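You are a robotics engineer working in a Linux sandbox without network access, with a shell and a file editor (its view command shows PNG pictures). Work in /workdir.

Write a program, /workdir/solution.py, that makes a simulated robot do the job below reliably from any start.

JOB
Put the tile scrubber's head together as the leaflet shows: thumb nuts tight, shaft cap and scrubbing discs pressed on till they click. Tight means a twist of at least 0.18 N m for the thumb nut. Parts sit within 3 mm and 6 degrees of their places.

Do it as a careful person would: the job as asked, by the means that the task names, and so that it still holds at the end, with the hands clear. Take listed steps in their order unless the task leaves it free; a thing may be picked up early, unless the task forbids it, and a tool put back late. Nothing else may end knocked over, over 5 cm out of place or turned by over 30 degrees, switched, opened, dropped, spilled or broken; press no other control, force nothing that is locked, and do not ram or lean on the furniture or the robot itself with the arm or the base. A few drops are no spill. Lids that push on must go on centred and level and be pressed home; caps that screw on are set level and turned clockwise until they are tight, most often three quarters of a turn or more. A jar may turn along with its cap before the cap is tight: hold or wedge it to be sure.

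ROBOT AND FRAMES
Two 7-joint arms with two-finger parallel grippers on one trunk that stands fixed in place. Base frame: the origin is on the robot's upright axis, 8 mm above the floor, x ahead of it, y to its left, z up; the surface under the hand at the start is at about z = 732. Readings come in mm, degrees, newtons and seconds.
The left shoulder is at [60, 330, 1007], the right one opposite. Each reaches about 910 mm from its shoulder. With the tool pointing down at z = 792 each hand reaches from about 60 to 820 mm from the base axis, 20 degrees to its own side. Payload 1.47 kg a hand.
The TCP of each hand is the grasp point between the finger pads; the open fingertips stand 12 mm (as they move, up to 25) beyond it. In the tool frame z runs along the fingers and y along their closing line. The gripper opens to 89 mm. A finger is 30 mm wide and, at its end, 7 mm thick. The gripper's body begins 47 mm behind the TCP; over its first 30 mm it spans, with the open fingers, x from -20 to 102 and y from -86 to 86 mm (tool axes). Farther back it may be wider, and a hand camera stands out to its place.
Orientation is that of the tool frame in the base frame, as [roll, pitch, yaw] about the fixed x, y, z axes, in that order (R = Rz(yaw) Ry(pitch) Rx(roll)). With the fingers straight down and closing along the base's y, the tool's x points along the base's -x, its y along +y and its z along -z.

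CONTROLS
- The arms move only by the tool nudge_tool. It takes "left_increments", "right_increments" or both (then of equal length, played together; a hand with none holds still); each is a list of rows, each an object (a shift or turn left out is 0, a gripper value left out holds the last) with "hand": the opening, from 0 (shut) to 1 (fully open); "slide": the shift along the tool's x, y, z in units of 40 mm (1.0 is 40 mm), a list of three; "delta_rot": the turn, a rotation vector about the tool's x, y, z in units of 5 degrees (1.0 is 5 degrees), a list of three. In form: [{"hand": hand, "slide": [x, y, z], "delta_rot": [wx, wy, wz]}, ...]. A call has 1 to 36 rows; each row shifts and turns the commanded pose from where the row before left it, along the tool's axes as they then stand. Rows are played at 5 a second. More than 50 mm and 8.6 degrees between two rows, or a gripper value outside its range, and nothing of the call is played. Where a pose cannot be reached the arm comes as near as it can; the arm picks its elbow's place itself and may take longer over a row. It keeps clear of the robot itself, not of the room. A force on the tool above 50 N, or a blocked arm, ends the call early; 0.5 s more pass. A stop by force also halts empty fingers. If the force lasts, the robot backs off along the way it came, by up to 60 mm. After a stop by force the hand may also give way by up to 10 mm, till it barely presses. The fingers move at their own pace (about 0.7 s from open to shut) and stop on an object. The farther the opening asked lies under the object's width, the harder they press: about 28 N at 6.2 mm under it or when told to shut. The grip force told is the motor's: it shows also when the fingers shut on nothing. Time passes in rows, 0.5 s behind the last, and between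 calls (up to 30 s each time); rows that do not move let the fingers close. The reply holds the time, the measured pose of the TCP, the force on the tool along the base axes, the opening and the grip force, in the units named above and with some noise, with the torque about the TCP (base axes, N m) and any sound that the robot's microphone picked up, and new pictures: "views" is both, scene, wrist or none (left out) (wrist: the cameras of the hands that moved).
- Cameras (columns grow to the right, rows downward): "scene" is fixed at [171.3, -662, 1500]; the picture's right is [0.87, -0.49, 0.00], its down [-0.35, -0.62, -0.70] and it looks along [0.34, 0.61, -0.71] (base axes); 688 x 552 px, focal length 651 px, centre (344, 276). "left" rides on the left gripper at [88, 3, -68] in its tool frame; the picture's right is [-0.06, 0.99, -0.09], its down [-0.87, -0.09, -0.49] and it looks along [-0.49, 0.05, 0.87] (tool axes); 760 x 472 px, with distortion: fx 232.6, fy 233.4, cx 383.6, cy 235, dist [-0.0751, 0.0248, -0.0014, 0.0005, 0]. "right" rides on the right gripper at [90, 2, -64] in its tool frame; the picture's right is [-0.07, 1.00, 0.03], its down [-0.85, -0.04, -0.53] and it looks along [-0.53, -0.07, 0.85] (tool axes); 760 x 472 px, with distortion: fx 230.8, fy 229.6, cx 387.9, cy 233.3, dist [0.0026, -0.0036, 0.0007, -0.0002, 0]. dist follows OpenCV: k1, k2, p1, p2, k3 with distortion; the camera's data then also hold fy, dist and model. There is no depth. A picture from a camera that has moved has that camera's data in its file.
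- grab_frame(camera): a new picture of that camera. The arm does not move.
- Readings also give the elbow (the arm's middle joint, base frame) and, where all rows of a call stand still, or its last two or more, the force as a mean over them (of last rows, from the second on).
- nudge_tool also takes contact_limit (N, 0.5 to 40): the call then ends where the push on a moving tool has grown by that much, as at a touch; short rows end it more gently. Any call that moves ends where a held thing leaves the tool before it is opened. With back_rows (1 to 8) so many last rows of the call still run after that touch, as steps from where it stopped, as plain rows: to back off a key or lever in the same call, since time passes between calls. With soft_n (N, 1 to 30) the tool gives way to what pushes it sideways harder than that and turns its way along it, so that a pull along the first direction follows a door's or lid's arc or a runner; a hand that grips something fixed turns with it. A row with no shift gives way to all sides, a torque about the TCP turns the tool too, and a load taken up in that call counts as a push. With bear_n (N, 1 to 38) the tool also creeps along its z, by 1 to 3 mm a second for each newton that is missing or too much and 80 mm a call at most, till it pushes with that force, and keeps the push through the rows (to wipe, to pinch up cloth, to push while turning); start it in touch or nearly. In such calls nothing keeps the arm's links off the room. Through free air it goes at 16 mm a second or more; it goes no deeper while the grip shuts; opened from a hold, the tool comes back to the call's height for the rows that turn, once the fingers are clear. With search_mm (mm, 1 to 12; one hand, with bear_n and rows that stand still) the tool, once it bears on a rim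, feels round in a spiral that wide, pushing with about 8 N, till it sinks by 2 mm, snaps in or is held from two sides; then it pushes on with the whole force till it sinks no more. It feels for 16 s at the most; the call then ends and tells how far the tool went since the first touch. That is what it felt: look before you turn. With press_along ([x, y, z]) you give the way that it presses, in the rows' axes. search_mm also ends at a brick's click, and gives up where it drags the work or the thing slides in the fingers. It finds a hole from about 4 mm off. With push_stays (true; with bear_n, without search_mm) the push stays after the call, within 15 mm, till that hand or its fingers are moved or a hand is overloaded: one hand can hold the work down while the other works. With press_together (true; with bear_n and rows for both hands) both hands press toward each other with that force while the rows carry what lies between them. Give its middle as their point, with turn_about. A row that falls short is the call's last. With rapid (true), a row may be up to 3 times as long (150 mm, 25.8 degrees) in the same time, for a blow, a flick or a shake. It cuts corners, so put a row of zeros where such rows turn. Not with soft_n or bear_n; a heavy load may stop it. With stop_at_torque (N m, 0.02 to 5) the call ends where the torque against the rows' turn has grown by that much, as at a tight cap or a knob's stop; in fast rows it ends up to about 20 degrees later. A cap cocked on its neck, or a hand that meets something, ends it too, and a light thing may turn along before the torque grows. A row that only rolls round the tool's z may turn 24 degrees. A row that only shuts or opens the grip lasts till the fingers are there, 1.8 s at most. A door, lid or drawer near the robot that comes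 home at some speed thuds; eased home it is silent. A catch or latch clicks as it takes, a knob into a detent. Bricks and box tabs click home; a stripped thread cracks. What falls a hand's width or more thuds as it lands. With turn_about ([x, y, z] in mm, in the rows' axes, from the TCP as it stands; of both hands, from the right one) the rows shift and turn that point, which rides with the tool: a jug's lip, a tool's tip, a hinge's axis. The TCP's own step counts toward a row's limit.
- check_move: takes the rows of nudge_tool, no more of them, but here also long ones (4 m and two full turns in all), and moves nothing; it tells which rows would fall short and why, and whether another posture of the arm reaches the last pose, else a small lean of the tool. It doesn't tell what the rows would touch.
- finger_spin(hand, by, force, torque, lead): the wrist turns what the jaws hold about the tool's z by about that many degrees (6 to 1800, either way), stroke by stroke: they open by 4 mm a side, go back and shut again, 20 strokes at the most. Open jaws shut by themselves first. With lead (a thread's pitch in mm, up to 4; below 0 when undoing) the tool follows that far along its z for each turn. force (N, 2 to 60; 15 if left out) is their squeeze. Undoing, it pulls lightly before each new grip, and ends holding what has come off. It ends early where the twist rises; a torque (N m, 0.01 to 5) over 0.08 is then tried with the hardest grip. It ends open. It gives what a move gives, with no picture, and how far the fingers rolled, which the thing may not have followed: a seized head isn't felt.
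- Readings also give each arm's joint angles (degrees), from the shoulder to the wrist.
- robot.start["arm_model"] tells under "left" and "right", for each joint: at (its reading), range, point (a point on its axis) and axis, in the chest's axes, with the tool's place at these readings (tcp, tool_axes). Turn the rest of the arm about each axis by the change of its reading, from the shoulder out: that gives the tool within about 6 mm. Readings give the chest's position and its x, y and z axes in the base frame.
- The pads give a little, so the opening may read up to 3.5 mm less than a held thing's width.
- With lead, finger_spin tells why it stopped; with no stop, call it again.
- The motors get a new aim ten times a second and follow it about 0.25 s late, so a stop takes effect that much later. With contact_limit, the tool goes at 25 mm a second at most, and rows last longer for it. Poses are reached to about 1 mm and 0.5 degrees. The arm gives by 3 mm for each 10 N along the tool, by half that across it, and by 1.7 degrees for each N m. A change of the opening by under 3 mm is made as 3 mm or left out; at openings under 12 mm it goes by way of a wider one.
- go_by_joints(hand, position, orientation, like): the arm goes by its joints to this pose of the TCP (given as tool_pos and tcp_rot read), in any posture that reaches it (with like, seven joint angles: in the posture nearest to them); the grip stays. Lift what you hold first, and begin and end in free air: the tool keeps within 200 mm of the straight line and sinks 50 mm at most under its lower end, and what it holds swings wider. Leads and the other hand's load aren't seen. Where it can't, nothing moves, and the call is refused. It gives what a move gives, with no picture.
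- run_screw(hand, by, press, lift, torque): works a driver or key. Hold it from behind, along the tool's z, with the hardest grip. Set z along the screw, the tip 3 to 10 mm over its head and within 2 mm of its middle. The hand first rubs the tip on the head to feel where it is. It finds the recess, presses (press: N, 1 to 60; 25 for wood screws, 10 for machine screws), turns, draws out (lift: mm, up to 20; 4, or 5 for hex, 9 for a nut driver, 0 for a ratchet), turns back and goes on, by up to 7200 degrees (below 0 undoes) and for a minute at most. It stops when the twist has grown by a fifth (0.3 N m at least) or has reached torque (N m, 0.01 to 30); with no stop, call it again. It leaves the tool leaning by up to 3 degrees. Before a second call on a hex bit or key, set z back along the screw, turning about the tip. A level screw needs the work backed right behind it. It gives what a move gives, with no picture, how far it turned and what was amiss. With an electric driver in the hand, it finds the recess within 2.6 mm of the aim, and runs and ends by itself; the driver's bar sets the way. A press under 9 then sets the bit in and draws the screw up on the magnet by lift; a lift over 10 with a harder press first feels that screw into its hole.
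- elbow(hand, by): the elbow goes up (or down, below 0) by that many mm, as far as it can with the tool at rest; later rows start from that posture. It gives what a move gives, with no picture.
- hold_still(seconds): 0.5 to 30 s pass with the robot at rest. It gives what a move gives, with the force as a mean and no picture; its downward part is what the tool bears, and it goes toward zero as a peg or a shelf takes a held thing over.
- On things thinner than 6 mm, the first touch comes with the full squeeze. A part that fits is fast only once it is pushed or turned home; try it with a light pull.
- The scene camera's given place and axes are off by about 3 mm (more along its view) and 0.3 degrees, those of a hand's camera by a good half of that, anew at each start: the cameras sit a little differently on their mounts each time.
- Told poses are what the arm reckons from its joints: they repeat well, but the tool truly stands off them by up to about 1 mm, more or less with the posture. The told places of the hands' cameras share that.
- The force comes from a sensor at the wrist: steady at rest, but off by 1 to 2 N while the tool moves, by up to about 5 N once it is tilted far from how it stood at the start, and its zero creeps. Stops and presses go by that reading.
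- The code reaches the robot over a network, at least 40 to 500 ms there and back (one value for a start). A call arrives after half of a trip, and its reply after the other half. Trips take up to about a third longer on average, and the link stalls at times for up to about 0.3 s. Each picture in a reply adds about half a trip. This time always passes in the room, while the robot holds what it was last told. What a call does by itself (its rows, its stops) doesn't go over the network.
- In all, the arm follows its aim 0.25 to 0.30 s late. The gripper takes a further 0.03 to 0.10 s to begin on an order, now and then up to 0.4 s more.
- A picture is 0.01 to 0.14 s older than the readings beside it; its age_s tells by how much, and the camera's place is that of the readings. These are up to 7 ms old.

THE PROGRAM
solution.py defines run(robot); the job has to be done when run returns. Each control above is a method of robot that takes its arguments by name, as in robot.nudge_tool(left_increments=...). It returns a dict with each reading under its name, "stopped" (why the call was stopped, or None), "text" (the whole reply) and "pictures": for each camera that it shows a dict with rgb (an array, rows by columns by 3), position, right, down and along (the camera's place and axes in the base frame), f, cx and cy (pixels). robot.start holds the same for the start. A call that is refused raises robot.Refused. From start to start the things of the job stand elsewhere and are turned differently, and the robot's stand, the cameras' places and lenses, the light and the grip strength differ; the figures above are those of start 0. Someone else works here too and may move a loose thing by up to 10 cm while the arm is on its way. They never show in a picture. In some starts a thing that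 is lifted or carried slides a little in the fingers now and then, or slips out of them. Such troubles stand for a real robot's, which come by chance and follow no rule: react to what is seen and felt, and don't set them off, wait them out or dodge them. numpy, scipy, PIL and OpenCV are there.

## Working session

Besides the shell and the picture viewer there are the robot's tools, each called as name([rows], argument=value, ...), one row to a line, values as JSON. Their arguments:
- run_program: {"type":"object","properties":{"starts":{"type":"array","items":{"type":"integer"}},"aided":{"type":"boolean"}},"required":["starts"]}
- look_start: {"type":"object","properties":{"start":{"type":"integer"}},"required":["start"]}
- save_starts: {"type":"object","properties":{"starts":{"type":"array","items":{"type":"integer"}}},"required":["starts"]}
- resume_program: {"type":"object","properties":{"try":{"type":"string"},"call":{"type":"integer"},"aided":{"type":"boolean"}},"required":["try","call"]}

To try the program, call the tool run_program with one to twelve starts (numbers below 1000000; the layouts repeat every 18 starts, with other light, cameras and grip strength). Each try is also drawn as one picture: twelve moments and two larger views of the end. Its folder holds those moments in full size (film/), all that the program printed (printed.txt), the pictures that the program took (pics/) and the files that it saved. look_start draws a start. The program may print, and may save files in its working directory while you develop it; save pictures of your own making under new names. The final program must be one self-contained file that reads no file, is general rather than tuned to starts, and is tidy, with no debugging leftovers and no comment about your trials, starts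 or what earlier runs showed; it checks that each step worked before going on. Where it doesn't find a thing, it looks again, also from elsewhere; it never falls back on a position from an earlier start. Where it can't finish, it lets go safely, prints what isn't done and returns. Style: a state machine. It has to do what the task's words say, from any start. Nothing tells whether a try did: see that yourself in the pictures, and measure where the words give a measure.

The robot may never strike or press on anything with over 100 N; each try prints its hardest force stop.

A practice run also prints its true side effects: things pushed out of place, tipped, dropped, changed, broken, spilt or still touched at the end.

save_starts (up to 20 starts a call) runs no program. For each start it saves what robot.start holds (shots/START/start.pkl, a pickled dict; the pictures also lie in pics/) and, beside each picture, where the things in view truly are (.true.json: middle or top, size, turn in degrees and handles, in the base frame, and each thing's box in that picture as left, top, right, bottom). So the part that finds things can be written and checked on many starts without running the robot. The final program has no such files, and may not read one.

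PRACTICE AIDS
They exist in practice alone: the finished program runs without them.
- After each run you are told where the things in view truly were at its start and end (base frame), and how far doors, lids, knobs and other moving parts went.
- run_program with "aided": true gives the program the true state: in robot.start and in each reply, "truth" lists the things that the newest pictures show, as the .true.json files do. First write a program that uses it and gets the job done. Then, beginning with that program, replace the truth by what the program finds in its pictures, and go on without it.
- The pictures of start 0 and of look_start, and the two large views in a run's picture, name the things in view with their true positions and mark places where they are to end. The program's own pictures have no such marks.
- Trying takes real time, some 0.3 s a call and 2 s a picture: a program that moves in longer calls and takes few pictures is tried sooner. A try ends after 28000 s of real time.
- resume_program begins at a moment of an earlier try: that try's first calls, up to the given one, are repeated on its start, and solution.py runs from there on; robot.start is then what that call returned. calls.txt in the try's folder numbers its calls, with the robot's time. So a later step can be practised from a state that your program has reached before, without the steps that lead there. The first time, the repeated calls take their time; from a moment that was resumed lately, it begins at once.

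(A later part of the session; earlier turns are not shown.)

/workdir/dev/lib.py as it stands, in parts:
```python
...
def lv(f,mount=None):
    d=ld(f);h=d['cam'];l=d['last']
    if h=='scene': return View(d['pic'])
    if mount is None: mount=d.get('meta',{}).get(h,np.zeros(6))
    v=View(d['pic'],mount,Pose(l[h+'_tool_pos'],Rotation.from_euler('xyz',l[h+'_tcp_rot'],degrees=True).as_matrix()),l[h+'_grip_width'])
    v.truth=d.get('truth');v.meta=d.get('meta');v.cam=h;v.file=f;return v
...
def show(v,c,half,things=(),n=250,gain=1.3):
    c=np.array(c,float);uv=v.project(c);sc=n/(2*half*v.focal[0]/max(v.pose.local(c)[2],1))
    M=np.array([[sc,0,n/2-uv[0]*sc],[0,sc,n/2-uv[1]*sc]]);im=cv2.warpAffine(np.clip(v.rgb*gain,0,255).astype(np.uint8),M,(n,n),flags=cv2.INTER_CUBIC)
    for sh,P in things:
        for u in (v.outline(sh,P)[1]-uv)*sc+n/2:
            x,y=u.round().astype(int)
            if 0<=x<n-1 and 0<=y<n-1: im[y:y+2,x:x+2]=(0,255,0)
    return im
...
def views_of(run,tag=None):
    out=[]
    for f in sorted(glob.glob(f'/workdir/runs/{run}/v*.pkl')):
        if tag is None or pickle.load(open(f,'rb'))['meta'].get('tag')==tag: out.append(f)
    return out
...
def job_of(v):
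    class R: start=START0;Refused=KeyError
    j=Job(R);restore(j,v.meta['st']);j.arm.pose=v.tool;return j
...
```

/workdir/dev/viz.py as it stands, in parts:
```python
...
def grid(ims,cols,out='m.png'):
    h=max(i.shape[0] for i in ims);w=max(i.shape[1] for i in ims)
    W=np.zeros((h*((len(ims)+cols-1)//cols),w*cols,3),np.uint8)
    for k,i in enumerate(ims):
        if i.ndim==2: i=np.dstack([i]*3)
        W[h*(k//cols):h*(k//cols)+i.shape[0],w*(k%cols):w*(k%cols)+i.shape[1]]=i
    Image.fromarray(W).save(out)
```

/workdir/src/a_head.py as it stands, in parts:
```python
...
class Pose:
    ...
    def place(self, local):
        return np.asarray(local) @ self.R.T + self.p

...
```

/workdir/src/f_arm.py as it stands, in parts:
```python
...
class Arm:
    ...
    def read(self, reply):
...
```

run_program(starts=[0,2,3,4,7,10])

```text
start 0: the program ran to its end; ended at 781 s after 501 calls; force stops 0; side effects: none; picture: runs/015_start0/film.png
truly, at the start (base frame, mm): brass pinion middle [395.0, 279.0, 755.0], turned 0.0 degrees; gear cover middle [579.0, -208.0, 756.0], turned 81.0 degrees; bronze bush middle [438.0, 323.0, 755.0], turned 176.0 degrees; nylon gear middle [457.0, -240.0, 761.0], turned 87.0 degrees; bronze bush middle [640.0, 296.0, 755.0], turned 140.0 degrees; nylon gear middle [623.0, 213.0, 761.0], turned -133.0 degrees; bronze bush middle [478.0, 348.0, 755.0], turned 34.0 degrees; nylon gear middle [385.0, -131.0, 761.0], turned -179.0 degrees; shaft cap middle [401.0, -198.0, 750.0], turned -70.0 degrees; thumb nut middle [406.0, 200.0, 752.0], turned 73.0 degrees; scrubbing disc middle [562.0, 326.0, 760.0], turned -84.0 degrees; thumb nut middle [522.0, 232.0, 752.0], turned -156.0 degrees; scrubbing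 disc middle [392.0, -33.0, 760.0], turned -101.0 degrees; thumb nut middle [586.0, 145.0, 752.0], turned 126.0 degrees; scrubbing disc middle [459.0, -390.0, 760.0], turned -154.0 degrees; scrubber housing middle [563.0, -4.0, 780.0], turned -85.0 degrees
truly, at the end (base frame, mm): brass pinion middle [535.0, -5.0, 792.0], turned 133.0 degrees; gear cover middle [579.0, -208.0, 756.0], turned 81.0 degrees; bronze bush middle [576.0, -2.0, 789.0], turned 164.0 degrees; nylon gear middle [457.0, -240.0, 761.0], turned 87.0 degrees; nylon gear middle [623.0, 213.0, 761.0], turned -133.0 degrees; bronze bush middle [511.0, 29.0, 789.0], turned 20.0 degrees; nylon gear middle [385.0, -131.0, 761.0], turned -179.0 degrees; shaft cap middle [535.0, -5.0, 809.0], turned 15.0 degrees; thumb nut middle [406.0, 200.0, 752.0], turned 73.0 degrees; scrubbing disc middle [562.0, 326.0, 760.0], turned -84.0 degrees; thumb nut middle [522.0, 232.0, 752.0], turned -156.0 degrees; scrubbing disc middle [392.0, -33.0, 760.0], turned -101.0 degrees; thumb nut middle [586.0, 145.0, 752.0], turned 126.0 degrees; scrubbing disc middle [459.0, -390.0, 760.0], turned -154.0 degrees
align: test drop pinion
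align: test drop shaft cap
align: test drop bush
align: test drop bush
align: test drop bush
approach: something has been moved
pick: the bush has moved
pick: the bush has moved
pick: the bush has moved
pick: the bush has moved
pick: the bush has moved
pick: the bush has moved
pick: the bush has moved
pick: the bush has moved
Not fitted: bush, gear, gear, gear, cover, thumb nut, thumb nut, thumb nut, scrubbing disc, scrubbing disc, scrubbing disc

start 2: the program crashed; ended at 265 s after 176 calls; force stops 0; side effects: none; picture: runs/015_start2/film.png
truly, at the start (base frame, mm): brass pinion middle [394.0, 35.0, 760.0], turned -55.0 degrees; gear cover middle [645.0, -114.0, 760.0], turned 61.0 degrees; bronze bush middle [436.0, 379.0, 760.0], turned -65.0 degrees; nylon gear middle [399.0, -25.0, 766.0], turned -179.0 degrees; bronze bush middle [479.0, 415.0, 760.0], turned 105.0 degrees; nylon gear middle [416.0, -141.0, 766.0], turned -25.0 degrees; bronze bush middle [397.0, 421.0, 760.0], turned 36.0 degrees; nylon gear middle [411.0, 106.0, 766.0], turned -55.0 degrees; shaft cap middle [394.0, 201.0, 755.0], turned 62.0 degrees; thumb nut middle [441.0, 443.0, 757.0], turned 135.0 degrees; scrubbing disc middle [554.0, 312.0, 764.0], turned -179.0 degrees; thumb nut middle [594.0, 457.0, 757.0], turned -132.0 degrees; scrubbing disc middle [628.0, 398.0, 764.0], turned -152.0 degrees; thumb nut middle [418.0, 320.0, 757.0], turned 6.0 degrees; scrubbing disc middle [667.0, 248.0, 764.0], turned -163.0 degrees; scrubber housing middle [589.0, 74.0, 784.0], turned -87.0 degrees
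truly, at the end (base frame, mm): brass pinion middle [563.0, 72.0, 797.0], turned -45.0 degrees; gear cover middle [645.0, -114.0, 760.0], turned 61.0 degrees; nylon gear middle [540.0, 107.0, 803.0], turned -154.0 degrees; bronze bush middle [605.0, 74.0, 794.0], turned 67.0 degrees; nylon gear middle [416.0, -141.0, 766.0], turned -25.0 degrees; bronze bush middle [543.0, 35.0, 794.0], turned 5.0 degrees; nylon gear middle [411.0, 106.0, 766.0], turned -55.0 degrees; shaft cap middle [563.0, 72.0, 814.0], turned 52.0 degrees; scrubbing disc middle [554.0, 312.0, 764.0], turned -179.0 degrees; thumb nut middle [594.0, 457.0, 757.0], turned -132.0 degrees; scrubbing disc middle [628.0, 398.0, 764.0], turned -152.0 degrees; thumb nut middle [418.0, 320.0, 757.0], turned 6.0 degrees; scrubbing disc middle [667.0, 248.0, 764.0], turned -163.0 degrees; scrubber housing middle [589.0, 73.0, 784.0], turned -87.0 degrees; tile scrubber board middle [548.0, 72.0, 759.0], turned -87.0 degrees; tile scrubber leaflet middle [880.0, 44.0, 870.0], turned -87.0 degrees
approach: something has been moved
Traceback (most recent call last):
  File "solution.py", line 1549, in run
    Job(robot).run()
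    ~~~~~~~~~~~~~~^^
  File "solution.py", line 1096, in run
    state = state()
  File "solution.py", line 1297, in approach
    options = ranked_grasps(bench, best, part, True) or ranked_grasps(bench, self.arms, part, True)
              ~~~~~~~~~~~~~^^^^^^^^^^^^^^^^^^^^^^^^^
  File "solution.py", line 1000, in ranked_grasps
    hidden = gap_to(obstacles, np.linspace(part.middle, tool.place(CAMERA), 40)[:20]) < 0
             ~~~~~~^^^^^^^^^^^^^^^^^^^^^^^^^^^^^^^^^^^^^^^^^^^^^^^^^^^^^^^^^^^^^^^^^^
  File "solution.py", line 555, in gap_to
    return np.maximum(aside, 3 * (points[..., 2:] - obstacles[:, 3])).min((-1, -2))
           ~~~~~~~~~~~~~~~~~~~~~~~~~~~~~~~~~~~~~~~~~~~~~~~~~~~~~~~~~~~~~~^^^^^^^^^^
ValueError: zero-size array to reduction operation minimum which has no identity

start 3: the program crashed; ended at 387 s after 220 calls; force stops 0; side effects: none; picture: runs/015_start3/film.png
truly, at the start (base frame, mm): brass pinion middle [500.0, 370.0, 768.0], turned 1.0 degrees; gear cover middle [701.0, -266.0, 769.0], turned 63.0 degrees; bronze bush middle [464.0, 308.0, 768.0], turned -31.0 degrees; nylon gear middle [508.0, -400.0, 774.0], turned -57.0 degrees; bronze bush middle [686.0, 146.0, 768.0], turned 7.0 degrees; nylon gear middle [542.0, -236.0, 774.0], turned -6.0 degrees; bronze bush middle [656.0, 244.0, 768.0], turned -113.0 degrees; nylon gear middle [636.0, 335.0, 774.0], turned -154.0 degrees; shaft cap middle [698.0, -115.0, 763.0], turned -34.0 degrees; thumb nut middle [721.0, 262.0, 765.0], turned 172.0 degrees; scrubbing disc middle [478.0, -82.0, 773.0], turned 151.0 degrees; thumb nut middle [450.0, 139.0, 765.0], turned 165.0 degrees; scrubbing disc middle [458.0, 10.0, 773.0], turned 84.0 degrees; thumb nut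 middle [424.0, 352.0, 765.0], turned 125.0 degrees; scrubbing disc middle [582.0, 177.0, 773.0], turned 14.0 degrees; scrubber housing middle [644.0, -2.0, 793.0], turned -84.0 degrees
truly, at the end (base frame, mm): brass pinion middle [618.0, -4.0, 805.0], turned -39.0 degrees; gear cover middle [701.0, -266.0, 769.0], turned 63.0 degrees; bronze bush middle [593.0, 30.0, 802.0], turned -67.0 degrees; nylon gear middle [508.0, -400.0, 774.0], turned -57.0 degrees; bronze bush middle [600.0, -43.0, 802.0], turned -12.0 degrees; nylon gear middle [542.0, -236.0, 774.0], turned -6.0 degrees; bronze bush middle [660.0, 0.0, 802.0], turned -133.0 degrees; nylon gear middle [636.0, 335.0, 774.0], turned -154.0 degrees; shaft cap middle [618.0, -4.0, 823.0], turned -24.0 degrees; thumb nut middle [721.0, 262.0, 765.0], turned 172.0 degrees; scrubbing disc middle [478.0, -82.0, 773.0], turned 151.0 degrees; thumb nut middle [450.0, 139.0, 765.0], turned 165.0 degrees; scrubbing disc middle [458.0, 10.0, 773.0], turned 84.0 degrees; thumb nut middle [424.0, 352.0, 765.0], turned 125.0 degrees; scrubbing disc middle [582.0, 177.0, 773.0], turned 14.0 degrees; scrubber housing middle [644.0, -2.0, 793.0], turned -84.0 degrees
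align: test drop bush
Traceback (most recent call last):
  File "solution.py", line 1549, in run
    Job(robot).run()
    ~~~~~~~~~~~~~~^^
  File "solution.py", line 1096, in run
    state = state()
  File "solution.py", line 1297, in approach
    options = ranked_grasps(bench, best, part, True) or ranked_grasps(bench, self.arms, part, True)
              ~~~~~~~~~~~~~^^^^^^^^^^^^^^^^^^^^^^^^^
  File "solution.py", line 1000, in ranked_grasps
    hidden = gap_to(obstacles, np.linspace(part.middle, tool.place(CAMERA), 40)[:20]) < 0
             ~~~~~~^^^^^^^^^^^^^^^^^^^^^^^^^^^^^^^^^^^^^^^^^^^^^^^^^^^^^^^^^^^^^^^^^^
  File "solution.py", line 555, in gap_to
    return np.maximum(aside, 3 * (points[..., 2:] - obstacles[:, 3])).min((-1, -2))
           ~~~~~~~~~~~~~~~~~~~~~~~~~~~~~~~~~~~~~~~~~~~~~~~~~~~~~~~~~~~~~~^^^^^^^^^^
ValueError: zero-size array to reduction operation minimum which has no identity

start 4: the program ran to its end; ended at 621 s after 390 calls; force stops 0; side effects: none; picture: runs/015_start4/film.png
truly, at the start (base frame, mm): brass pinion middle [389.0, 235.0, 764.0], turned -158.0 degrees; gear cover middle [613.0, -287.0, 765.0], turned 1.0 degrees; bronze bush middle [518.0, 358.0, 764.0], turned 66.0 degrees; nylon gear middle [480.0, -142.0, 770.0], turned 96.0 degrees; bronze bush middle [462.0, 243.0, 764.0], turned 95.0 degrees; nylon gear middle [541.0, 156.0, 770.0], turned -49.0 degrees; bronze bush middle [616.0, 288.0, 764.0], turned 20.0 degrees; nylon gear middle [595.0, 372.0, 770.0], turned 160.0 degrees; shaft cap middle [622.0, 165.0, 759.0], turned 59.0 degrees; thumb nut middle [620.0, 201.0, 761.0], turned 144.0 degrees; scrubbing disc middle [425.0, -13.0, 769.0], turned -12.0 degrees; thumb nut middle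 [371.0, 296.0, 761.0], turned 65.0 degrees; scrubbing disc middle [409.0, -226.0, 769.0], turned -37.0 degrees; thumb nut middle [453.0, 286.0, 761.0], turned -32.0 degrees; scrubbing disc middle [452.0, -334.0, 769.0], turned 35.0 degrees; scrubber housing middle [591.0, -14.0, 789.0], turned -86.0 degrees
truly, at the end (base frame, mm): brass pinion middle [562.0, -16.0, 801.0], turned -168.0 degrees; gear cover middle [613.0, -287.0, 765.0], turned 1.0 degrees; bronze bush middle [423.0, 93.0, 764.0], turned -57.0 degrees; nylon gear middle [480.0, -142.0, 770.0], turned 96.0 degrees; bronze bush middle [428.0, 113.0, 766.0], turned 3.0 degrees; nylon gear middle [541.0, 156.0, 770.0], turned -49.0 degrees; bronze bush middle [604.0, -13.0, 798.0], turned 11.0 degrees; nylon gear middle [595.0, 372.0, 770.0], turned 160.0 degrees; shaft cap middle [563.0, -16.0, 819.0], turned -146.0 degrees; thumb nut middle [620.0, 201.0, 761.0], turned 144.0 degrees; scrubbing disc middle [425.0, -13.0, 769.0], turned -12.0 degrees; thumb nut middle [371.0, 296.0, 761.0], turned 65.0 degrees; scrubbing disc middle [409.0, -226.0, 769.0], turned -37.0 degrees; thumb nut middle [453.0, 286.0, 761.0], turned -32.0 degrees; scrubbing disc middle [452.0, -334.0, 769.0], turned 35.0 degrees
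align: test drop pinion
align: test drop shaft cap
align: test drop bush
align: test drop bush
pick: the fingers met something on the way in
pick: the fingers met something on the way in
pick: the fingers met something on the way in
pick: the fingers met something on the way in
pick: the fingers met something on the way in
pick: the fingers met something on the way in
pick: the fingers met something on the way in
pick: the fingers met something on the way in
pick: the fingers met something on the way in
pick: the fingers met something on the way in
Not fitted: bush, gear, gear, gear, cover, thumb nut, thumb nut, thumb nut, scrubbing disc, scrubbing disc, scrubbing disc

start 7: the program ran to its end; ended at 1118 s after 501 calls; force stops 0; side effects: none; picture: runs/015_start7/film.png
truly, at the start (base frame, mm): brass pinion middle [544.0, 385.0, 757.0], turned -116.0 degrees; gear cover middle [634.0, -225.0, 758.0], turned -125.0 degrees; bronze bush middle [422.0, 86.0, 757.0], turned 130.0 degrees; nylon gear middle [548.0, 265.0, 763.0], turned 32.0 degrees; bronze bush middle [728.0, 226.0, 757.0], turned -147.0 degrees; nylon gear middle [646.0, 181.0, 763.0], turned -17.0 degrees; bronze bush middle [415.0, 271.0, 757.0], turned -141.0 degrees; nylon gear middle [656.0, 398.0, 763.0], turned 91.0 degrees; shaft cap middle [504.0, 178.0, 752.0], turned 81.0 degrees; thumb nut middle [491.0, 380.0, 754.0], turned 130.0 degrees; scrubbing disc middle [452.0, -87.0, 762.0], turned -4.0 degrees; thumb nut middle [701.0, 314.0, 754.0], turned 59.0 degrees; scrubbing disc middle [464.0, -203.0, 762.0], turned 48.0 degrees; thumb nut middle [445.0, 357.0, 754.0], turned 107.0 degrees; scrubbing disc middle [475.0, -307.0, 762.0], turned -172.0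 degrees; scrubber housing middle [624.0, 20.0, 782.0], turned -87.0 degrees
truly, at the end (base frame, mm): brass pinion middle [597.0, 17.0, 794.0], turned -98.0 degrees; gear cover middle [634.0, -225.0, 758.0], turned -125.0 degrees; bronze bush middle [638.0, 20.0, 791.0], turned 141.0 degrees; nylon gear middle [556.0, 27.0, 809.0], turned 44.0 degrees; nylon gear middle [578.0, -21.0, 801.0], turned 3.0 degrees; bronze bush middle [573.0, 51.0, 791.0], turned -121.0 degrees; nylon gear middle [655.0, 398.0, 763.0], turned 91.0 degrees; shaft cap middle [596.0, 17.0, 811.0], turned 67.0 degrees; thumb nut middle [491.0, 380.0, 754.0], turned 130.0 degrees; scrubbing disc middle [451.0, -88.0, 762.0], turned -4.0 degrees; thumb nut middle [701.0, 313.0, 754.0], turned 59.0 degrees; scrubbing disc middle [464.0, -203.0, 762.0], turned 48.0 degrees; thumb nut middle [445.0, 357.0, 754.0], turned 107.0 degrees; scrubbing disc middle [475.0, -307.0, 762.0], turned -172.0 degrees
align: test drop pinion
align: test drop shaft cap
align: test drop bush
align: test drop bush
align: test drop bush
align: test drop gear
insert: the gear does not go on
Not fitted: gear, gear, cover, thumb nut, thumb nut, thumb nut, scrubbing disc, scrubbing disc, scrubbing disc

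start 10: the program crashed; ended at 317 s after 231 calls; force stops 0; side effects: none; picture: runs/015_start10/film.png
truly, at the start (base frame, mm): brass pinion middle [484.0, -367.0, 770.0], turned 16.0 degrees; gear cover middle [671.0, -350.0, 771.0], turned -157.0 degrees; bronze bush middle [490.0, -95.0, 770.0], turned -152.0 degrees; nylon gear middle [483.0, -266.0, 776.0], turned 0.0 degrees; bronze bush middle [672.0, 206.0, 770.0], turned 42.0 degrees; nylon gear middle [613.0, 142.0, 776.0], turned -20.0 degrees; bronze bush middle [663.0, 316.0, 770.0], turned -97.0 degrees; nylon gear middle [478.0, -190.0, 776.0], turned -141.0 degrees; shaft cap middle [452.0, -81.0, 765.0], turned 6.0 degrees; thumb nut middle [462.0, 287.0, 767.0], turned 36.0 degrees; scrubbing disc middle [584.0, 249.0, 775.0], turned -175.0 degrees; thumb nut middle [420.0, 239.0, 767.0], turned 65.0 degrees; scrubbing disc middle [492.0, 86.0, 775.0], turned 54.0 degrees; thumb nut middle [439.0, 179.0, 767.0], turned -142.0 degrees; scrubbing disc middle [728.0, 144.0, 775.0], turned 122.0 degrees; scrubber housing middle [647.0, -49.0, 795.0], turned -84.0 degrees
truly, at the end (base frame, mm): brass pinion middle [620.0, -52.0, 807.0], turned 48.0 degrees; gear cover middle [671.0, -350.0, 771.0], turned -157.0 degrees; nylon gear middle [603.0, -90.0, 813.0], turned 6.0 degrees; nylon gear middle [595.0, -18.0, 813.0], turned -41.0 degrees; nylon gear middle [661.0, -48.0, 813.0], turned -128.0 degrees; shaft cap middle [620.0, -52.0, 824.0], turned -5.0 degrees; thumb nut middle [462.0, 287.0, 767.0], turned 36.0 degrees; scrubbing disc middle [584.0, 249.0, 775.0], turned -175.0 degrees; thumb nut middle [420.0, 239.0, 767.0], turned 65.0 degrees; scrubbing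 disc middle [492.0, 86.0, 775.0], turned 54.0 degrees; thumb nut middle [439.0, 179.0, 767.0], turned -142.0 degrees; scrubbing disc middle [728.0, 144.0, 775.0], turned 122.0 degrees; scrubber housing middle [646.0, -50.0, 795.0], turned -85.0 degrees; tile scrubber board middle [606.0, -54.0, 770.0], turned -84.0 degrees; tile scrubber leaflet middle [931.0, -79.0, 880.0], turned -91.0 degrees
Traceback (most recent call last):
  File "solution.py", line 1549, in run
    Job(robot).run()
    ~~~~~~~~~~~~~~^^
  File "solution.py", line 1096, in run
    state = state()
  File "solution.py", line 1297, in approach
    options = ranked_grasps(bench, best, part, True) or ranked_grasps(bench, self.arms, part, True)
              ~~~~~~~~~~~~~^^^^^^^^^^^^^^^^^^^^^^^^^
  File "solution.py", line 1000, in ranked_grasps
    hidden = gap_to(obstacles, np.linspace(part.middle, tool.place(CAMERA), 40)[:20]) < 0
             ~~~~~~^^^^^^^^^^^^^^^^^^^^^^^^^^^^^^^^^^^^^^^^^^^^^^^^^^^^^^^^^^^^^^^^^^
  File "solution.py", line 555, in gap_to
    return np.maximum(aside, 3 * (points[..., 2:] - obstacles[:, 3])).min((-1, -2))
           ~~~~~~~~~~~~~~~~~~~~~~~~~~~~~~~~~~~~~~~~~~~~~~~~~~~~~~~~~~~~~~^^^^^^^^^^
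ValueError: zero-size array to reduction operation minimum which has no identity
```

```bash
cd /workdir && sed -i 's/obstacles\[:, 3\])).min((-1, -2))/obstacles[:, 3])).min((-1, -2), initial=np.inf)/' src/e_scene.py && for s in 0 4; do echo == $s; grep -n -E '^# (DROP|hunted|FOUND|inspected|TROUBLE|PART|grasp |close|set down|gone)' runs/015_start$s/log.txt | cut -d: -f2- | cut -c1-230 | awk '!s[$0]++' | head -60; done
```

```text
== 0
# FOUND 15 + 0 missing [] odd []
# PART pinion [-115.2  296.5   11. ] 0.0 to [0. 0. 0.]
# grasp costs [1.26 1.26 1.26]
# grasp left (np.float64(-0.16188555568851645), array([0., 0., 0.])) 0.0 16 32 [ 0.   0.  27.2]
# close 0.83 [-0.42 -0.41  0.  ]
# DROP 0 pinion [ -0.22   0.31 124.6 ]
# TROUBLE test drop pinion
# hunted 4 (0.65, 1, array([-19.,  56.,  45.])) (0.16, 9, array([-36.,  31.,  58.])) (0.15, 17, array([-8., 23., 80.])) (0.12, 10, array([ -1., -15.,  48.]))
# FOUND 15 + 0 missing [] odd [('pinion', 1, 0.65)]
# PART pinion [-19.24  56.24  44.76] 0.98 to [0. 0. 0.]
# inspected [-18.42  57.19  44.94] 0.18 0.81
# grasp costs [7.97 8.02 8.2 ]
# grasp left (np.float64(-79.08294637415521), array([0.13, 0.12, 0.  ])) 0 16.0 28.0 [-10.    -0.    27.45]
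# close 0.6 [0.   0.45 0.  ]
# set down costs [8.57 8.57 8.57]
# PART pinion [-123.68  122.46   11.  ] 0.0 to [0. 0. 0.]
# grasp costs [1.33 1.33 1.33]
# grasp left (np.float64(21.289406401460017), array([0., 0., 0.])) 0.0 16 32 [ 0.   0.  27.2]
# close 0.89 [-0.16 -0.35  0.  ]
# PART shaft cap [-153.09 -180.87    6.45] 0.0 to [0. 0. 0.]
# grasp costs [2.32 2.32 2.32]
# grasp right (np.float64(0.0), array([0., 0., 0.])) 0.0 16 32 [ 0.   0.  20.7]
# close 0.66 [ 0.5  -0.08  0.  ]
# DROP 1 shaft cap [ -0.72  -0.39 112.35]
# TROUBLE test drop shaft cap
# hunted 16 (0.61, 2, array([-32., -43.,  41.])) (0.5, 1, array([-32., -43.,  41.])) (0.39, 5, array([31., 55., 49.])) (0.38, 3, array([-65.,  -1.,  48.]))
# FOUND 14 + 1 missing [] odd [('shaft cap', 2, 0.61)]
# PART shaft cap [-32.38 -43.42  41.38] 1.87 to [0. 0. 0.]
# inspected [-32.37 -43.68  40.63] 4.77 0.56
# grasp costs [6.47 6.55 6.55]
# grasp right (np.float64(60.212099172862004), array([ 4.77, -0.02, -0.  ])) 0 16.0 28.0 [-4.   0.  21.2]
# close 0.28 [0.57 0.39 0.  ]
# set down costs [8.83 8.83 8.83]
# PART shaft cap [-131.22   91.43    6.  ] 0.0 to [0. 0. 0.]
# grasp costs [2.37 2.37 2.37]
# grasp left (np.float64(0.0), array([0., 0., 0.])) 0.0 16 32 [ 0.   0.  20.7]
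# close 0.8 [-0.42  0.26  0.  ]
# PART bush [-33.23 356.79  11.45] 0.0 to [-21.   -36.37   0.  ]
# grasp costs [1.34 1.34 1.34]
# grasp left (np.float64(0.0), array([0., 0., 0.])) 0.0 14 30 [ 0.   0.  21.7]
# close 0.84 [-0.48 -0.17  0.  ]
# DROP 2 bush [-23.74  51.64 114.8 ]
# TROUBLE test drop bush
# hunted 0
# FOUND 13 + 2 missing [] odd [('bush', 101, 0.59)]
# PART bush [-75.02 334.69  11.45] 0.0 to [42. -0.  0.]
# grasp costs [1.3 1.3 1.3]
# close 0.84 [-0.19 -0.28  0.  ]
# PART bush [ -6.21 119.24   9.12] 101.38 to [-21.    36.37   0.  ]
# inspected [ -6.5  119.03   8.85] 101.64 0.56
# grasp costs [10.56 11.21 11.53]
# grasp left (np.float64(46.83843395296628), array([-23.08,  21.64,   0.  ])) 70 22.0 28.0 [12.93  0.   18.45]
# close 0.57 [0.05 0.88 0.  ]
# set down costs [11.65 11.7  11.73]
# PART bush [-132.47  111.29   11.  ] 0.0 to [-21.   -36.37   0.  ]
# close 0.87 [-0.67  0.2   0.  ]
# DROP 3 bush [-77.44  36.86 115.4 ]
# FOUND 12 + 3 missing [] odd []
# PART bush [-102.59   73.03   11.  ] 0.0 to [-21.    36.37   0.  ]
# grasp costs [1.38 1.38 1.38]
== 4
# FOUND 15 + 0 missing [] odd []
# PART pinion [-157.86  262.2    11.  ] 0.0 to [0. 0. 0.]
# grasp costs [1.27 1.27 1.27]
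# grasp left (np.float64(22.307420278569182), array([0., 0., 0.])) 0.0 16 32 [ 0.   0.  27.2]
# close 0.81 [-0.1  -0.11  0.  ]
# DROP 0 pinion [-34.54  56.4  117.32]
# TROUBLE test drop pinion
# hunted 0
# PART pinion [-66.58 108.58  11.  ] 0.0 to [0. 0. 0.]
# grasp costs [1.42 1.42 1.48]
# grasp left (np.float64(-51.94094607131767), array([0., 0., 0.])) 0.0 16 32 [ 0.   0.  27.2]
# close 0.8 [-0.24 -0.27  0.  ]
# PART shaft cap [ 70.46 177.4    5.99] 0.0 to [0. 0. 0.]
# grasp costs [2.15 2.15 2.15]
# grasp left (np.float64(75.0), array([0., 0., 0.])) 0.0 16 32 [ 0.   0.  20.7]
# close 0.63 [ 0.04 -0.29  0.  ]
# DROP 1 shaft cap [ 15.08  38.75 115.22]
# TROUBLE test drop shaft cap
# FOUND 14 + 1 missing [] odd []
# PART shaft cap [36.55 90.3   6.  ] 0.0 to [0. 0. 0.]
# grasp costs [1000. 1000. 1000.]
# grasp costs [6.47 6.6  7.07]
# grasp left (np.float64(75.0), array([0., 0., 0.])) 0 16.0 28.0 [-7.  -0.  21.2]
# close 0.43 [-0.49 -0.51  0.  ]
# set down costs [8.65 8.65 8.65]
# PART shaft cap [-130.44  174.15    6.  ] 0.0 to [0. 0. 0.]
# grasp costs [1.97 1.97 1.97]
# grasp left (np.float64(0.0), array([0., 0., 0.])) 0.0 16 32 [ 0.   0.  20.7]
# close 0.79 [-0.09 -0.11  0.  ]
# PART bush [-84.79 265.66  10.99] 0.0 to [-21.   -36.37   0.  ]
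# grasp costs [1.34 1.34 1.34]
# grasp left (np.float64(75.0), array([0., 0., 0.])) 0.0 14 30 [ 0.   0.  21.7]
# close 0.71 [ 0.21 -0.4   0.  ]
# DROP 2 bush [-47.12  84.62 106.32]
# TROUBLE test drop bush
# FOUND 13 + 2 missing [] odd []
# PART bush [-21.91 377.28  10.99] 0.0 to [-21.    36.37   0.  ]
# grasp costs [1.38 1.38 1.38]
# grasp left (np.float64(0.0), array([0., 0., 0.])) 0.0 14 30 [ 0.   0.  21.7]
# close 0.77 [-0.14 -0.38  0.  ]
# PART bush [-57.64 146.33  11.  ] 0.0 to [-21.   -36.37   0.  ]
# grasp costs [1.4  1.52 1.62]
# grasp left (np.float64(29.999999999999996), array([0., 0., 0.])) 0.0 14 30 [ 0.   0.  21.7]
# close 0.85 [-0.02 -0.34  0.  ]
# DROP 3 bush [-24.18 -15.25 114.42]
# hunted 7 (0.65, 9, array([-40.,  45.,  46.])) (0.62, 1, array([-20.,  37.,  45.])) (0.28, 8, array([-65.,  -1.,  42.])) (0.15, 16, array([-17., -36.,  48.]))
# FOUND 12 + 3 missing [] odd [('bush', 9, 0.65)]
# PART bush [-39.72  45.24  46.4 ] 8.62 to [-21.   -36.37   0.  ]
# inspected [-39.76  44.83  46.32] 8.86 0.69
# grasp costs [7.87 7.9  7.94]
# grasp left (np.float64(-18.834817379274664), array([ -7.7 , -22.58,   0.  ])) 15 14.0 26.0 [-10.26   0.    20.67]
# close 0.6 [-0.3  -0.19  0.  ]
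# set down costs [9.27 9.28 9.29]
# PART bush [ 75.7  300.01  10.99] 0.0 to [42.  0.  0.]
# grasp costs [1.48 1.48 1.48]
# close 0.83 [-0.34 -0.4   0.  ]
# PART bush [-132.02  118.78   11.  ] 0.0 to [-21.   -36.37   0.  ]
# grasp costs [1.36 1.36 1.36]
# close 0.67 [ 0.27 -0.44  0.  ]
# TROUBLE the fingers met something on the way in
```

```bash
cd /workdir && grep -n 'DROP 4' runs/015_start0/log.txt; awk '/DROP 4/{f=1} f' runs/015_start0/log.txt | grep '^#' | cut -c1-200 | head -50
cat > dev/t3.py <<'E'
exec(open('dev/lib.py').read())
ims=[]
for run,c in (('015_start0',None),('015_start4',None)):
    fs=views_of(run,'pick');v=lv(fs[-1]);j=job_of(v)
    fa=views_of(run,'approach');w=lv(fa[-1])
    things=[(p.kind.shape,p.pose) for p in j.bench.loose+j.bench.fitted]
    ims+=[show(v,j.part.middle,50,things,n=350),show(w,j.part.middle,60,things,n=350)]
viz.grid(ims,4)
E
python3 dev/t3.py
```

```text
545:# DROP 4 bush [ 22.85  60.1  122.9 ]
# DROP 4 bush [ 22.85  60.1  122.9 ]
# TROUBLE test drop bush
# STATE recover
# STATE retrieve
# hunted 0
# FOUND 11 + 4 missing [] odd [('bush', 104, 0.53)]
# STATE choose
# PART bush [32.18 93.73  9.29] 103.67 to [-21.   -36.37   0.  ]
# STATE inspect
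# inspected [31.9  93.26  8.63] 101.98 0.56
# STATE approach
# grasp costs [15.76 15.96 16.41]
# grasp left (np.float64(-128.04972204461484), array([ 9.44, -7.39, -0.  ])) 90 22.0 34.0 [19.5  0.  19.7]
# gone bush [31.9  93.26  8.63] 0.17
# TROUBLE something has been moved
# STATE recover
# STATE retrieve
# hunted 0
# FOUND 11 + 4 missing [] odd [('bush', 102, 0.58)]
# STATE choose
# PART bush [31.81 93.25  9.21] 102.26 to [-21.   -36.37   0.  ]
# STATE inspect
# inspected [31.82 93.5   8.78] 101.97 0.59
# STATE approach
# grasp costs [15.49 15.89 16.23]
# grasp left (np.float64(-127.77534353356931), array([ 9.46, -7.33, -0.  ])) 90 22.0 34.0 [19.5  0.  19.7]
# STATE pick
# close 0.0 [0. 0. 0.]
# TROUBLE the bush has moved
# STATE recover
# STATE choose
# PART bush [31.82 93.5   8.78] 101.97 to [-21.   -36.37   0.  ]
# STATE inspect
# inspected [31.68 93.29  8.73] 101.86 0.56
# STATE approach
# grasp costs [15.86 15.98 16.45]
# grasp left (np.float64(-128.07159001924288), array([ 9.33, -7.31, -0.  ])) 90 22.0 34.0 [19.5  0.  19.7]
# STATE pick
# close 0.0 [0. 0. 0.]
# TROUBLE the bush has moved
# STATE recover
# STATE choose
# PART bush [31.68 93.29  8.73] 101.86 to [-21.   -36.37   0.  ]
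# STATE inspect
# inspected [31.64 93.41  8.92] 101.7 0.56
# STATE approach
# grasp costs [15.41 15.87 16.14]
# grasp left (np.float64(-127.65292746328946), array([ 9.27, -7.15, -0.  ])) 90 22.0 34.0 [19.5 -0.  19.7]
# STATE pick
# close 0.0 [0. 0. 0.]
```

View /workdir/m.png

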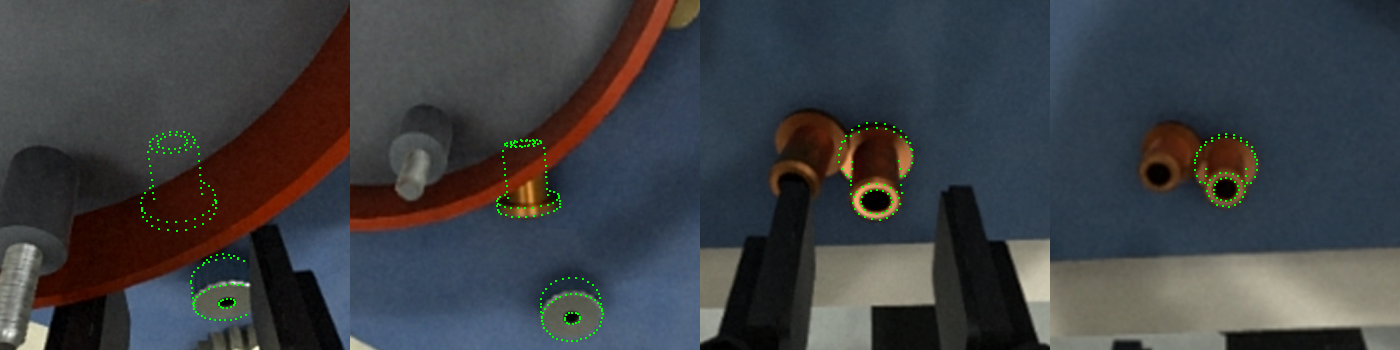

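```bash
cd /workdir && awk '/DROP 5/{f=1} f' runs/015_start7/log.txt | grep -v -E ' (pic|check) ' | sed -e 's/ |J.*//' | cut -c1-200 | grep -E '^#|search|contact' | tail -90 | cut -c1-170
```

```text
# STATE align
# inhand gear 0.72 [0.16 0.07 0.  ] 1.16 free 0.83 [-1.47  0.4   0.86] [-0.72 -1.86 -0.  ]
# housing 0.72 [0.18 0.26 0.  ] 0.2
# pinion spin 3.51
430 t831.8 nudge_ l n=3 contact_limit=5 P[575.1,54.3,863.7] R[-180.0,-0.1,-1.8] F[2.3,1.3,0.7] Tz-0.01 w20.4 {'stopped': "stopped in row 3 (left hand): the force on the t
# miss [-4.07 -0.22 -6.8   0.31  0.39 -0.02]
# STATE insert
436 t839.3 nudge_ l n=7 contact_limit=4.0 P[577.5,53.9,856.7] R[179.6,-0.7,-2.0] F[2.0,1.9,2.4] Tz-0.02 w20.4 {'stopped': "stopped in row 4 (left hand): the force on the 
# height 67.01 [-3.97 -0.32]
437 t856.6 nudge_ l n=5 bear_n=8 search_mm=3 P[577.6,54.1,856.3] R[179.4,-1.3,-0.4] F[5.1,3.6,6.2] Tz0.0 w20.4 {'the left tool went since the first touch': [-0.2,0.3,-0.3
# searched 66.63 [-4.07 -0.52]
438 t858.2 nudge_ l n=7 contact_limit=4.0 P[577.9,54.0,856.6] R[179.3,-1.2,-0.6] F[1.6,1.7,1.8] Tz-0.03 w20.4 {'stopped': "stopped in row 3 (left hand): the force on the 
# height 66.93 [-4.37 -0.42]
439 t875.5 nudge_ l n=5 bear_n=8 search_mm=3 P[578.5,54.1,855.8] R[179.0,-1.2,-3.2] F[-1.8,-0.3,8.3] Tz-0.06 w20.4 {'the left tool went since the first touch': [0.4,0.0,-
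# searched 66.13 [-4.97 -0.52]
440 t877.1 nudge_ l n=7 contact_limit=4.0 P[578.7,54.0,856.3] R[178.7,-1.1,-2.5] F[0.7,0.9,1.7] Tz-0.02 w20.4 {'stopped': "stopped in row 3 (left hand): the force on the 
# height 66.63 [-5.17 -0.42]
441 t894.6 nudge_ l n=5 bear_n=8 search_mm=3 P[581.8,53.4,855.8] R[178.3,-0.9,-3.9] F[-1.9,-2.4,5.8] Tz-0.01 w20.4 {'the left tool went since the first touch': [2.7,-0.2,
# searched 66.14 [-8.27  0.18]
442 t896.0 nudge_ l n=7 contact_limit=4.0 P[581.9,53.6,856.8] R[178.2,-1.1,-3.0] F[0.8,0.0,0.7] Tz-0.02 w20.4 {'stopped': "stopped in row 3 (left hand): the force on the 
# height 67.14 [-8.37 -0.02]
443 t902.4 nudge_ l n=5 bear_n=8 search_mm=3 P[589.0,58.7,855.2] R[177.9,-1.3,-3.5] F[0.8,1.2,6.6] Tz-0.05 w20.4 {'the left tool went since the first touch': [6.7,5.3,-1.
# searched 65.56 [-15.47  -5.12]
444 t904.1 nudge_ l n=7 contact_limit=4.0 P[588.0,58.8,856.0] R[177.8,-1.4,-3.6] F[1.9,0.7,1.1] Tz-0.02 w20.4 {'stopped': "stopped in row 4 (left hand): the force on the 
# height 66.36 [-14.47  -5.22]
445 t921.6 nudge_ l n=5 bear_n=8 search_mm=3 P[584.5,56.8,855.5] R[177.4,-1.5,-2.7] F[2.6,-1.4,7.1] Tz0.01 w20.4 {'the left tool went since the first touch': [-3.0,-1.6,-
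# searched 65.88 [-10.97  -3.22]
446 t923.1 nudge_ l n=7 contact_limit=4.0 P[584.1,57.3,856.0] R[177.7,-1.5,-3.5] F[1.2,-0.3,1.4] Tz-0.02 w20.4 {'stopped': "stopped in row 3 (left hand): the force on the
# height 66.37 [-10.57  -3.72]
447 t940.6 nudge_ l n=5 bear_n=8 search_mm=3 P[582.9,61.8,855.4] R[177.8,-1.4,-4.4] F[0.7,-0.8,7.3] Tz-0.03 w20.4 {'the left tool went since the first touch': [-1.1,2.8,-
# searched 65.76 [-9.37 -8.22]
448 t942.1 nudge_ l n=7 contact_limit=4.0 P[582.9,62.4,855.8] R[177.7,-1.4,-4.4] F[1.9,0.5,1.2] Tz-0.02 w20.4 {'stopped': "stopped in row 3 (left hand): the force on the 
# height 66.17 [-9.37 -8.82]
449 t959.7 nudge_ l n=5 bear_n=8 search_mm=3 P[578.7,61.8,855.9] R[177.7,-1.8,-4.3] F[3.5,-1.1,6.7] Tz0.03 w20.4 {'the left tool went since the first touch': [-3.4,-1.0,0
# searched 66.28 [-5.17 -8.22]
450 t961.3 nudge_ l n=7 contact_limit=4.0 P[578.3,62.6,856.5] R[177.9,-1.2,-5.2] F[1.8,0.4,2.0] Tz0.0 w20.4 {'stopped': "stopped in row 3 (left hand): the force on the to
# height 66.86 [-4.77 -9.02]
451 t978.9 nudge_ l n=5 bear_n=8 search_mm=3 P[574.6,61.5,856.1] R[177.6,-1.8,-5.2] F[1.9,-1.6,7.1] Tz0.0 w20.4 {'the left tool went since the first touch': [-3.2,-1.5,-0
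# searched 66.49 [-1.07 -7.92]
452 t980.5 nudge_ l n=7 contact_limit=4.0 P[574.5,63.0,856.6] R[177.7,-1.7,-6.3] F[0.9,1.2,1.6] Tz-0.02 w20.4 {'stopped': "stopped in row 3 (left hand): the force on the 
# height 66.98 [-0.97 -9.42]
453 t998.0 nudge_ l n=5 bear_n=8 search_mm=3 P[572.5,65.7,856.1] R[177.8,-1.6,-6.1] F[0.2,-0.2,7.0] Tz-0.03 w20.4 {'the left tool went since the first touch': [-1.2,2.5,-
# searched 66.47 [  1.03 -12.12]
454 t999.5 nudge_ l n=7 contact_limit=4.0 P[572.4,66.4,856.5] R[177.7,-1.4,-6.7] F[1.1,0.3,1.7] Tz0.0 w20.4 {'stopped': "stopped in row 3 (left hand): the force on the to
# height 66.87 [  1.13 -12.82]
455 t1017.1 nudge_ l n=5 bear_n=8 search_mm=3 P[572.3,70.5,855.3] R[177.7,-1.3,-10.3] F[0.4,-0.2,7.1] Tz-0.03 w20.4 {'the left tool went since the first touch': [0.0,3.9,
# searched 65.66 [  1.23 -16.92]
456 t1018.7 nudge_ l n=7 contact_limit=4.0 P[572.5,70.7,855.8] R[177.8,-1.2,-9.6] F[0.5,-0.2,2.1] Tz-0.03 w20.4 {'stopped': "stopped in row 3 (left hand): the force on th
# height 66.16 [  1.03 -17.12]
457 t1025.3 nudge_ l n=5 bear_n=8 search_mm=3 P[574.8,81.4,842.4] R[179.5,-2.0,-8.7] F[1.7,0.9,0.3] Tz0.01 w20.4 {'stopped': 'stopped in row 5 (left hand): it sank and be
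# searched 52.75 [ -1.27 -27.82]
458 t1026.7 nudge_ l n=4 contact_limit=4.0 P[574.8,81.7,842.3] R[179.5,-2.0,-8.7] F[1.5,1.6,-0.3] Tz-0.01 w20.4 {'stopped': "stopped in row 2 (left hand): the force on th
# height 52.65 [ -1.27 -28.12]
459 t1044.2 nudge_ l n=5 bear_n=8 search_mm=3 P[576.5,85.5,838.9] R[179.2,-2.5,-9.4] F[3.6,2.7,5.8] Tz-0.01 w20.4 {'the left tool went since the first touch': [1.2,4.0,-3
# searched 49.28 [ -2.97 -31.92]
# TROUBLE the gear does not go on
# STATE recover
# STATE set_down
# set down costs [8.58 8.58 8.58]
462 t1051.0 nudge_ l n=9 contact_limit=2.5 P[476.5,187.8,787.3] R[-179.7,0.8,-1.1] F[1.1,0.4,-1.2] Tz-0.01 w20.4 {'stopped': "stopped in row 9 (left hand): the force on t
# STATE choose
# PART gear [-111.09  175.54   16.5 ] 0.0 to [-21.   -36.37   0.  ]
# STATE approach
# grasp costs [1.37 1.37 1.37]
# grasp left (np.float64(-116.14085816241638), array([0., 0., 0.])) 0.0 20.6 36.6 [ 0.   0.  27.2]
# STATE pick
# close 0.76 [ 0.02 -0.09  0.  ]
# two views [ 0.04 -0.06  0.  ] free [ 0.03 -0.09  0.05]
480 t1080.3 nudge_ l n=5 contact_limit=5 P[476.4,187.1,789.5] R[-180.0,0.0,-116.4] F[1.2,0.5,-1.0] Tz-0.01 w36.9 
# held [-0.44  0.   43.42]
# STATE align
# inhand gear 0.68 [0.57 0.37 0.  ] -0.04 free 0.77 [-1.74  0.74  2.26] [-0.44 -0.5  -0.  ]
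# housing 0.72 [-1.26 -1.84  0.  ] 1.11
# pinion spin 4.62
486 t1090.5 nudge_ l n=3 contact_limit=5 P[578.3,-21.7,848.0] R[179.8,0.0,-92.7] F[1.0,0.4,-1.0] Tz-0.01 w20.8 
# miss [ 0.05 -0.83 -0.5   0.31  0.19 -0.02]
# STATE insert
492 t1097.9 nudge_ l n=4 contact_limit=4.0 P[578.5,-21.1,842.2] R[-179.8,-0.2,-92.7] F[1.1,0.6,-0.9] Tz-0.02 w20.8 
493 t1099.6 nudge_ l n=4 contact_limit=4.0 P[578.7,-21.9,835.8] R[-179.7,-0.4,-92.9] F[2.5,-1.7,-1.2] Tz-0.07 w20.4 {'stopped': "stopped in row 4 (left hand): the force o
# height 46.3 [-0.35  0.67]
494 t1106.7 nudge_ l n=5 bear_n=8 search_mm=3 P[578.6,-22.3,829.2] R[180.0,0.1,-95.8] F[0.7,-0.3,0.5] Tz-0.13 w20.4 {'stopped': 'stopped in row 5 (left hand): it sank and
# searched 39.7 [-0.25  1.07]
495 t1108.1 nudge_ l n=1 contact_limit=4.0 P[578.7,-22.8,827.9] R[-179.9,0.2,-96.0] F[0.3,-0.2,0.6] Tz-0.12 w20.4 {'stopped': "stopped in row 1 (left hand): the force on 
# height 38.4 [-0.35  1.57]
# STATE fasten
# STATE verify
# housing 0.52 [-0.21  0.16  0.  ] -0.1
# SEATED gear 0.58 -0.32 0
# STATE record
# STATE finish
```

```bash
cd /workdir && awk '/DROP 5/{f=1} f' runs/015_start7/log.txt | grep -E '^#' | head -14 | cut -c1-230
cat > dev/t3.py <<'E'
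exec(open('dev/lib.py').read())
ims=[]
fs=views_of('015_start7','retrieve')[-4:]
for f in fs:
    v=lv(f);j=job_of(v)
    ims+=[show(v,j.bench.housing.place([-25,0,55]),80,(),n=350)]
viz.grid(ims,4)
E
python3 dev/t3.py
```

```text
# DROP 5 gear [-23.91   4.37 133.82]
# TROUBLE test drop gear
# STATE recover
# STATE retrieve
# hunted 28 (0.63, 32, array([-41.,  16.,  63.])) (0.27, 14, array([-43.,  15.,  60.])) (0.26, 16, array([-40.,  17.,  65.])) (0.24, 12, array([-42.,  12.,  60.]))
# FOUND 10 + 5 missing [] odd [('gear', 32, 0.63)]
# STATE choose
# PART gear [ 56.5  160.17  16.92] 0.0 to [-21.    36.37   0.  ]
# STATE approach
# grasp costs [1.53 1.53 1.53]
# grasp left (np.float64(3.6587441103992164), array([0., 0., 0.])) 0.0 20.6 36.6 [ 0.   0.  27.2]
# STATE pick
# close 0.78 [0.81 0.38 0.  ]
# two views [ 0.03 -0.02  0.  ] free [ 0.01 -0.02 -0.03]
```

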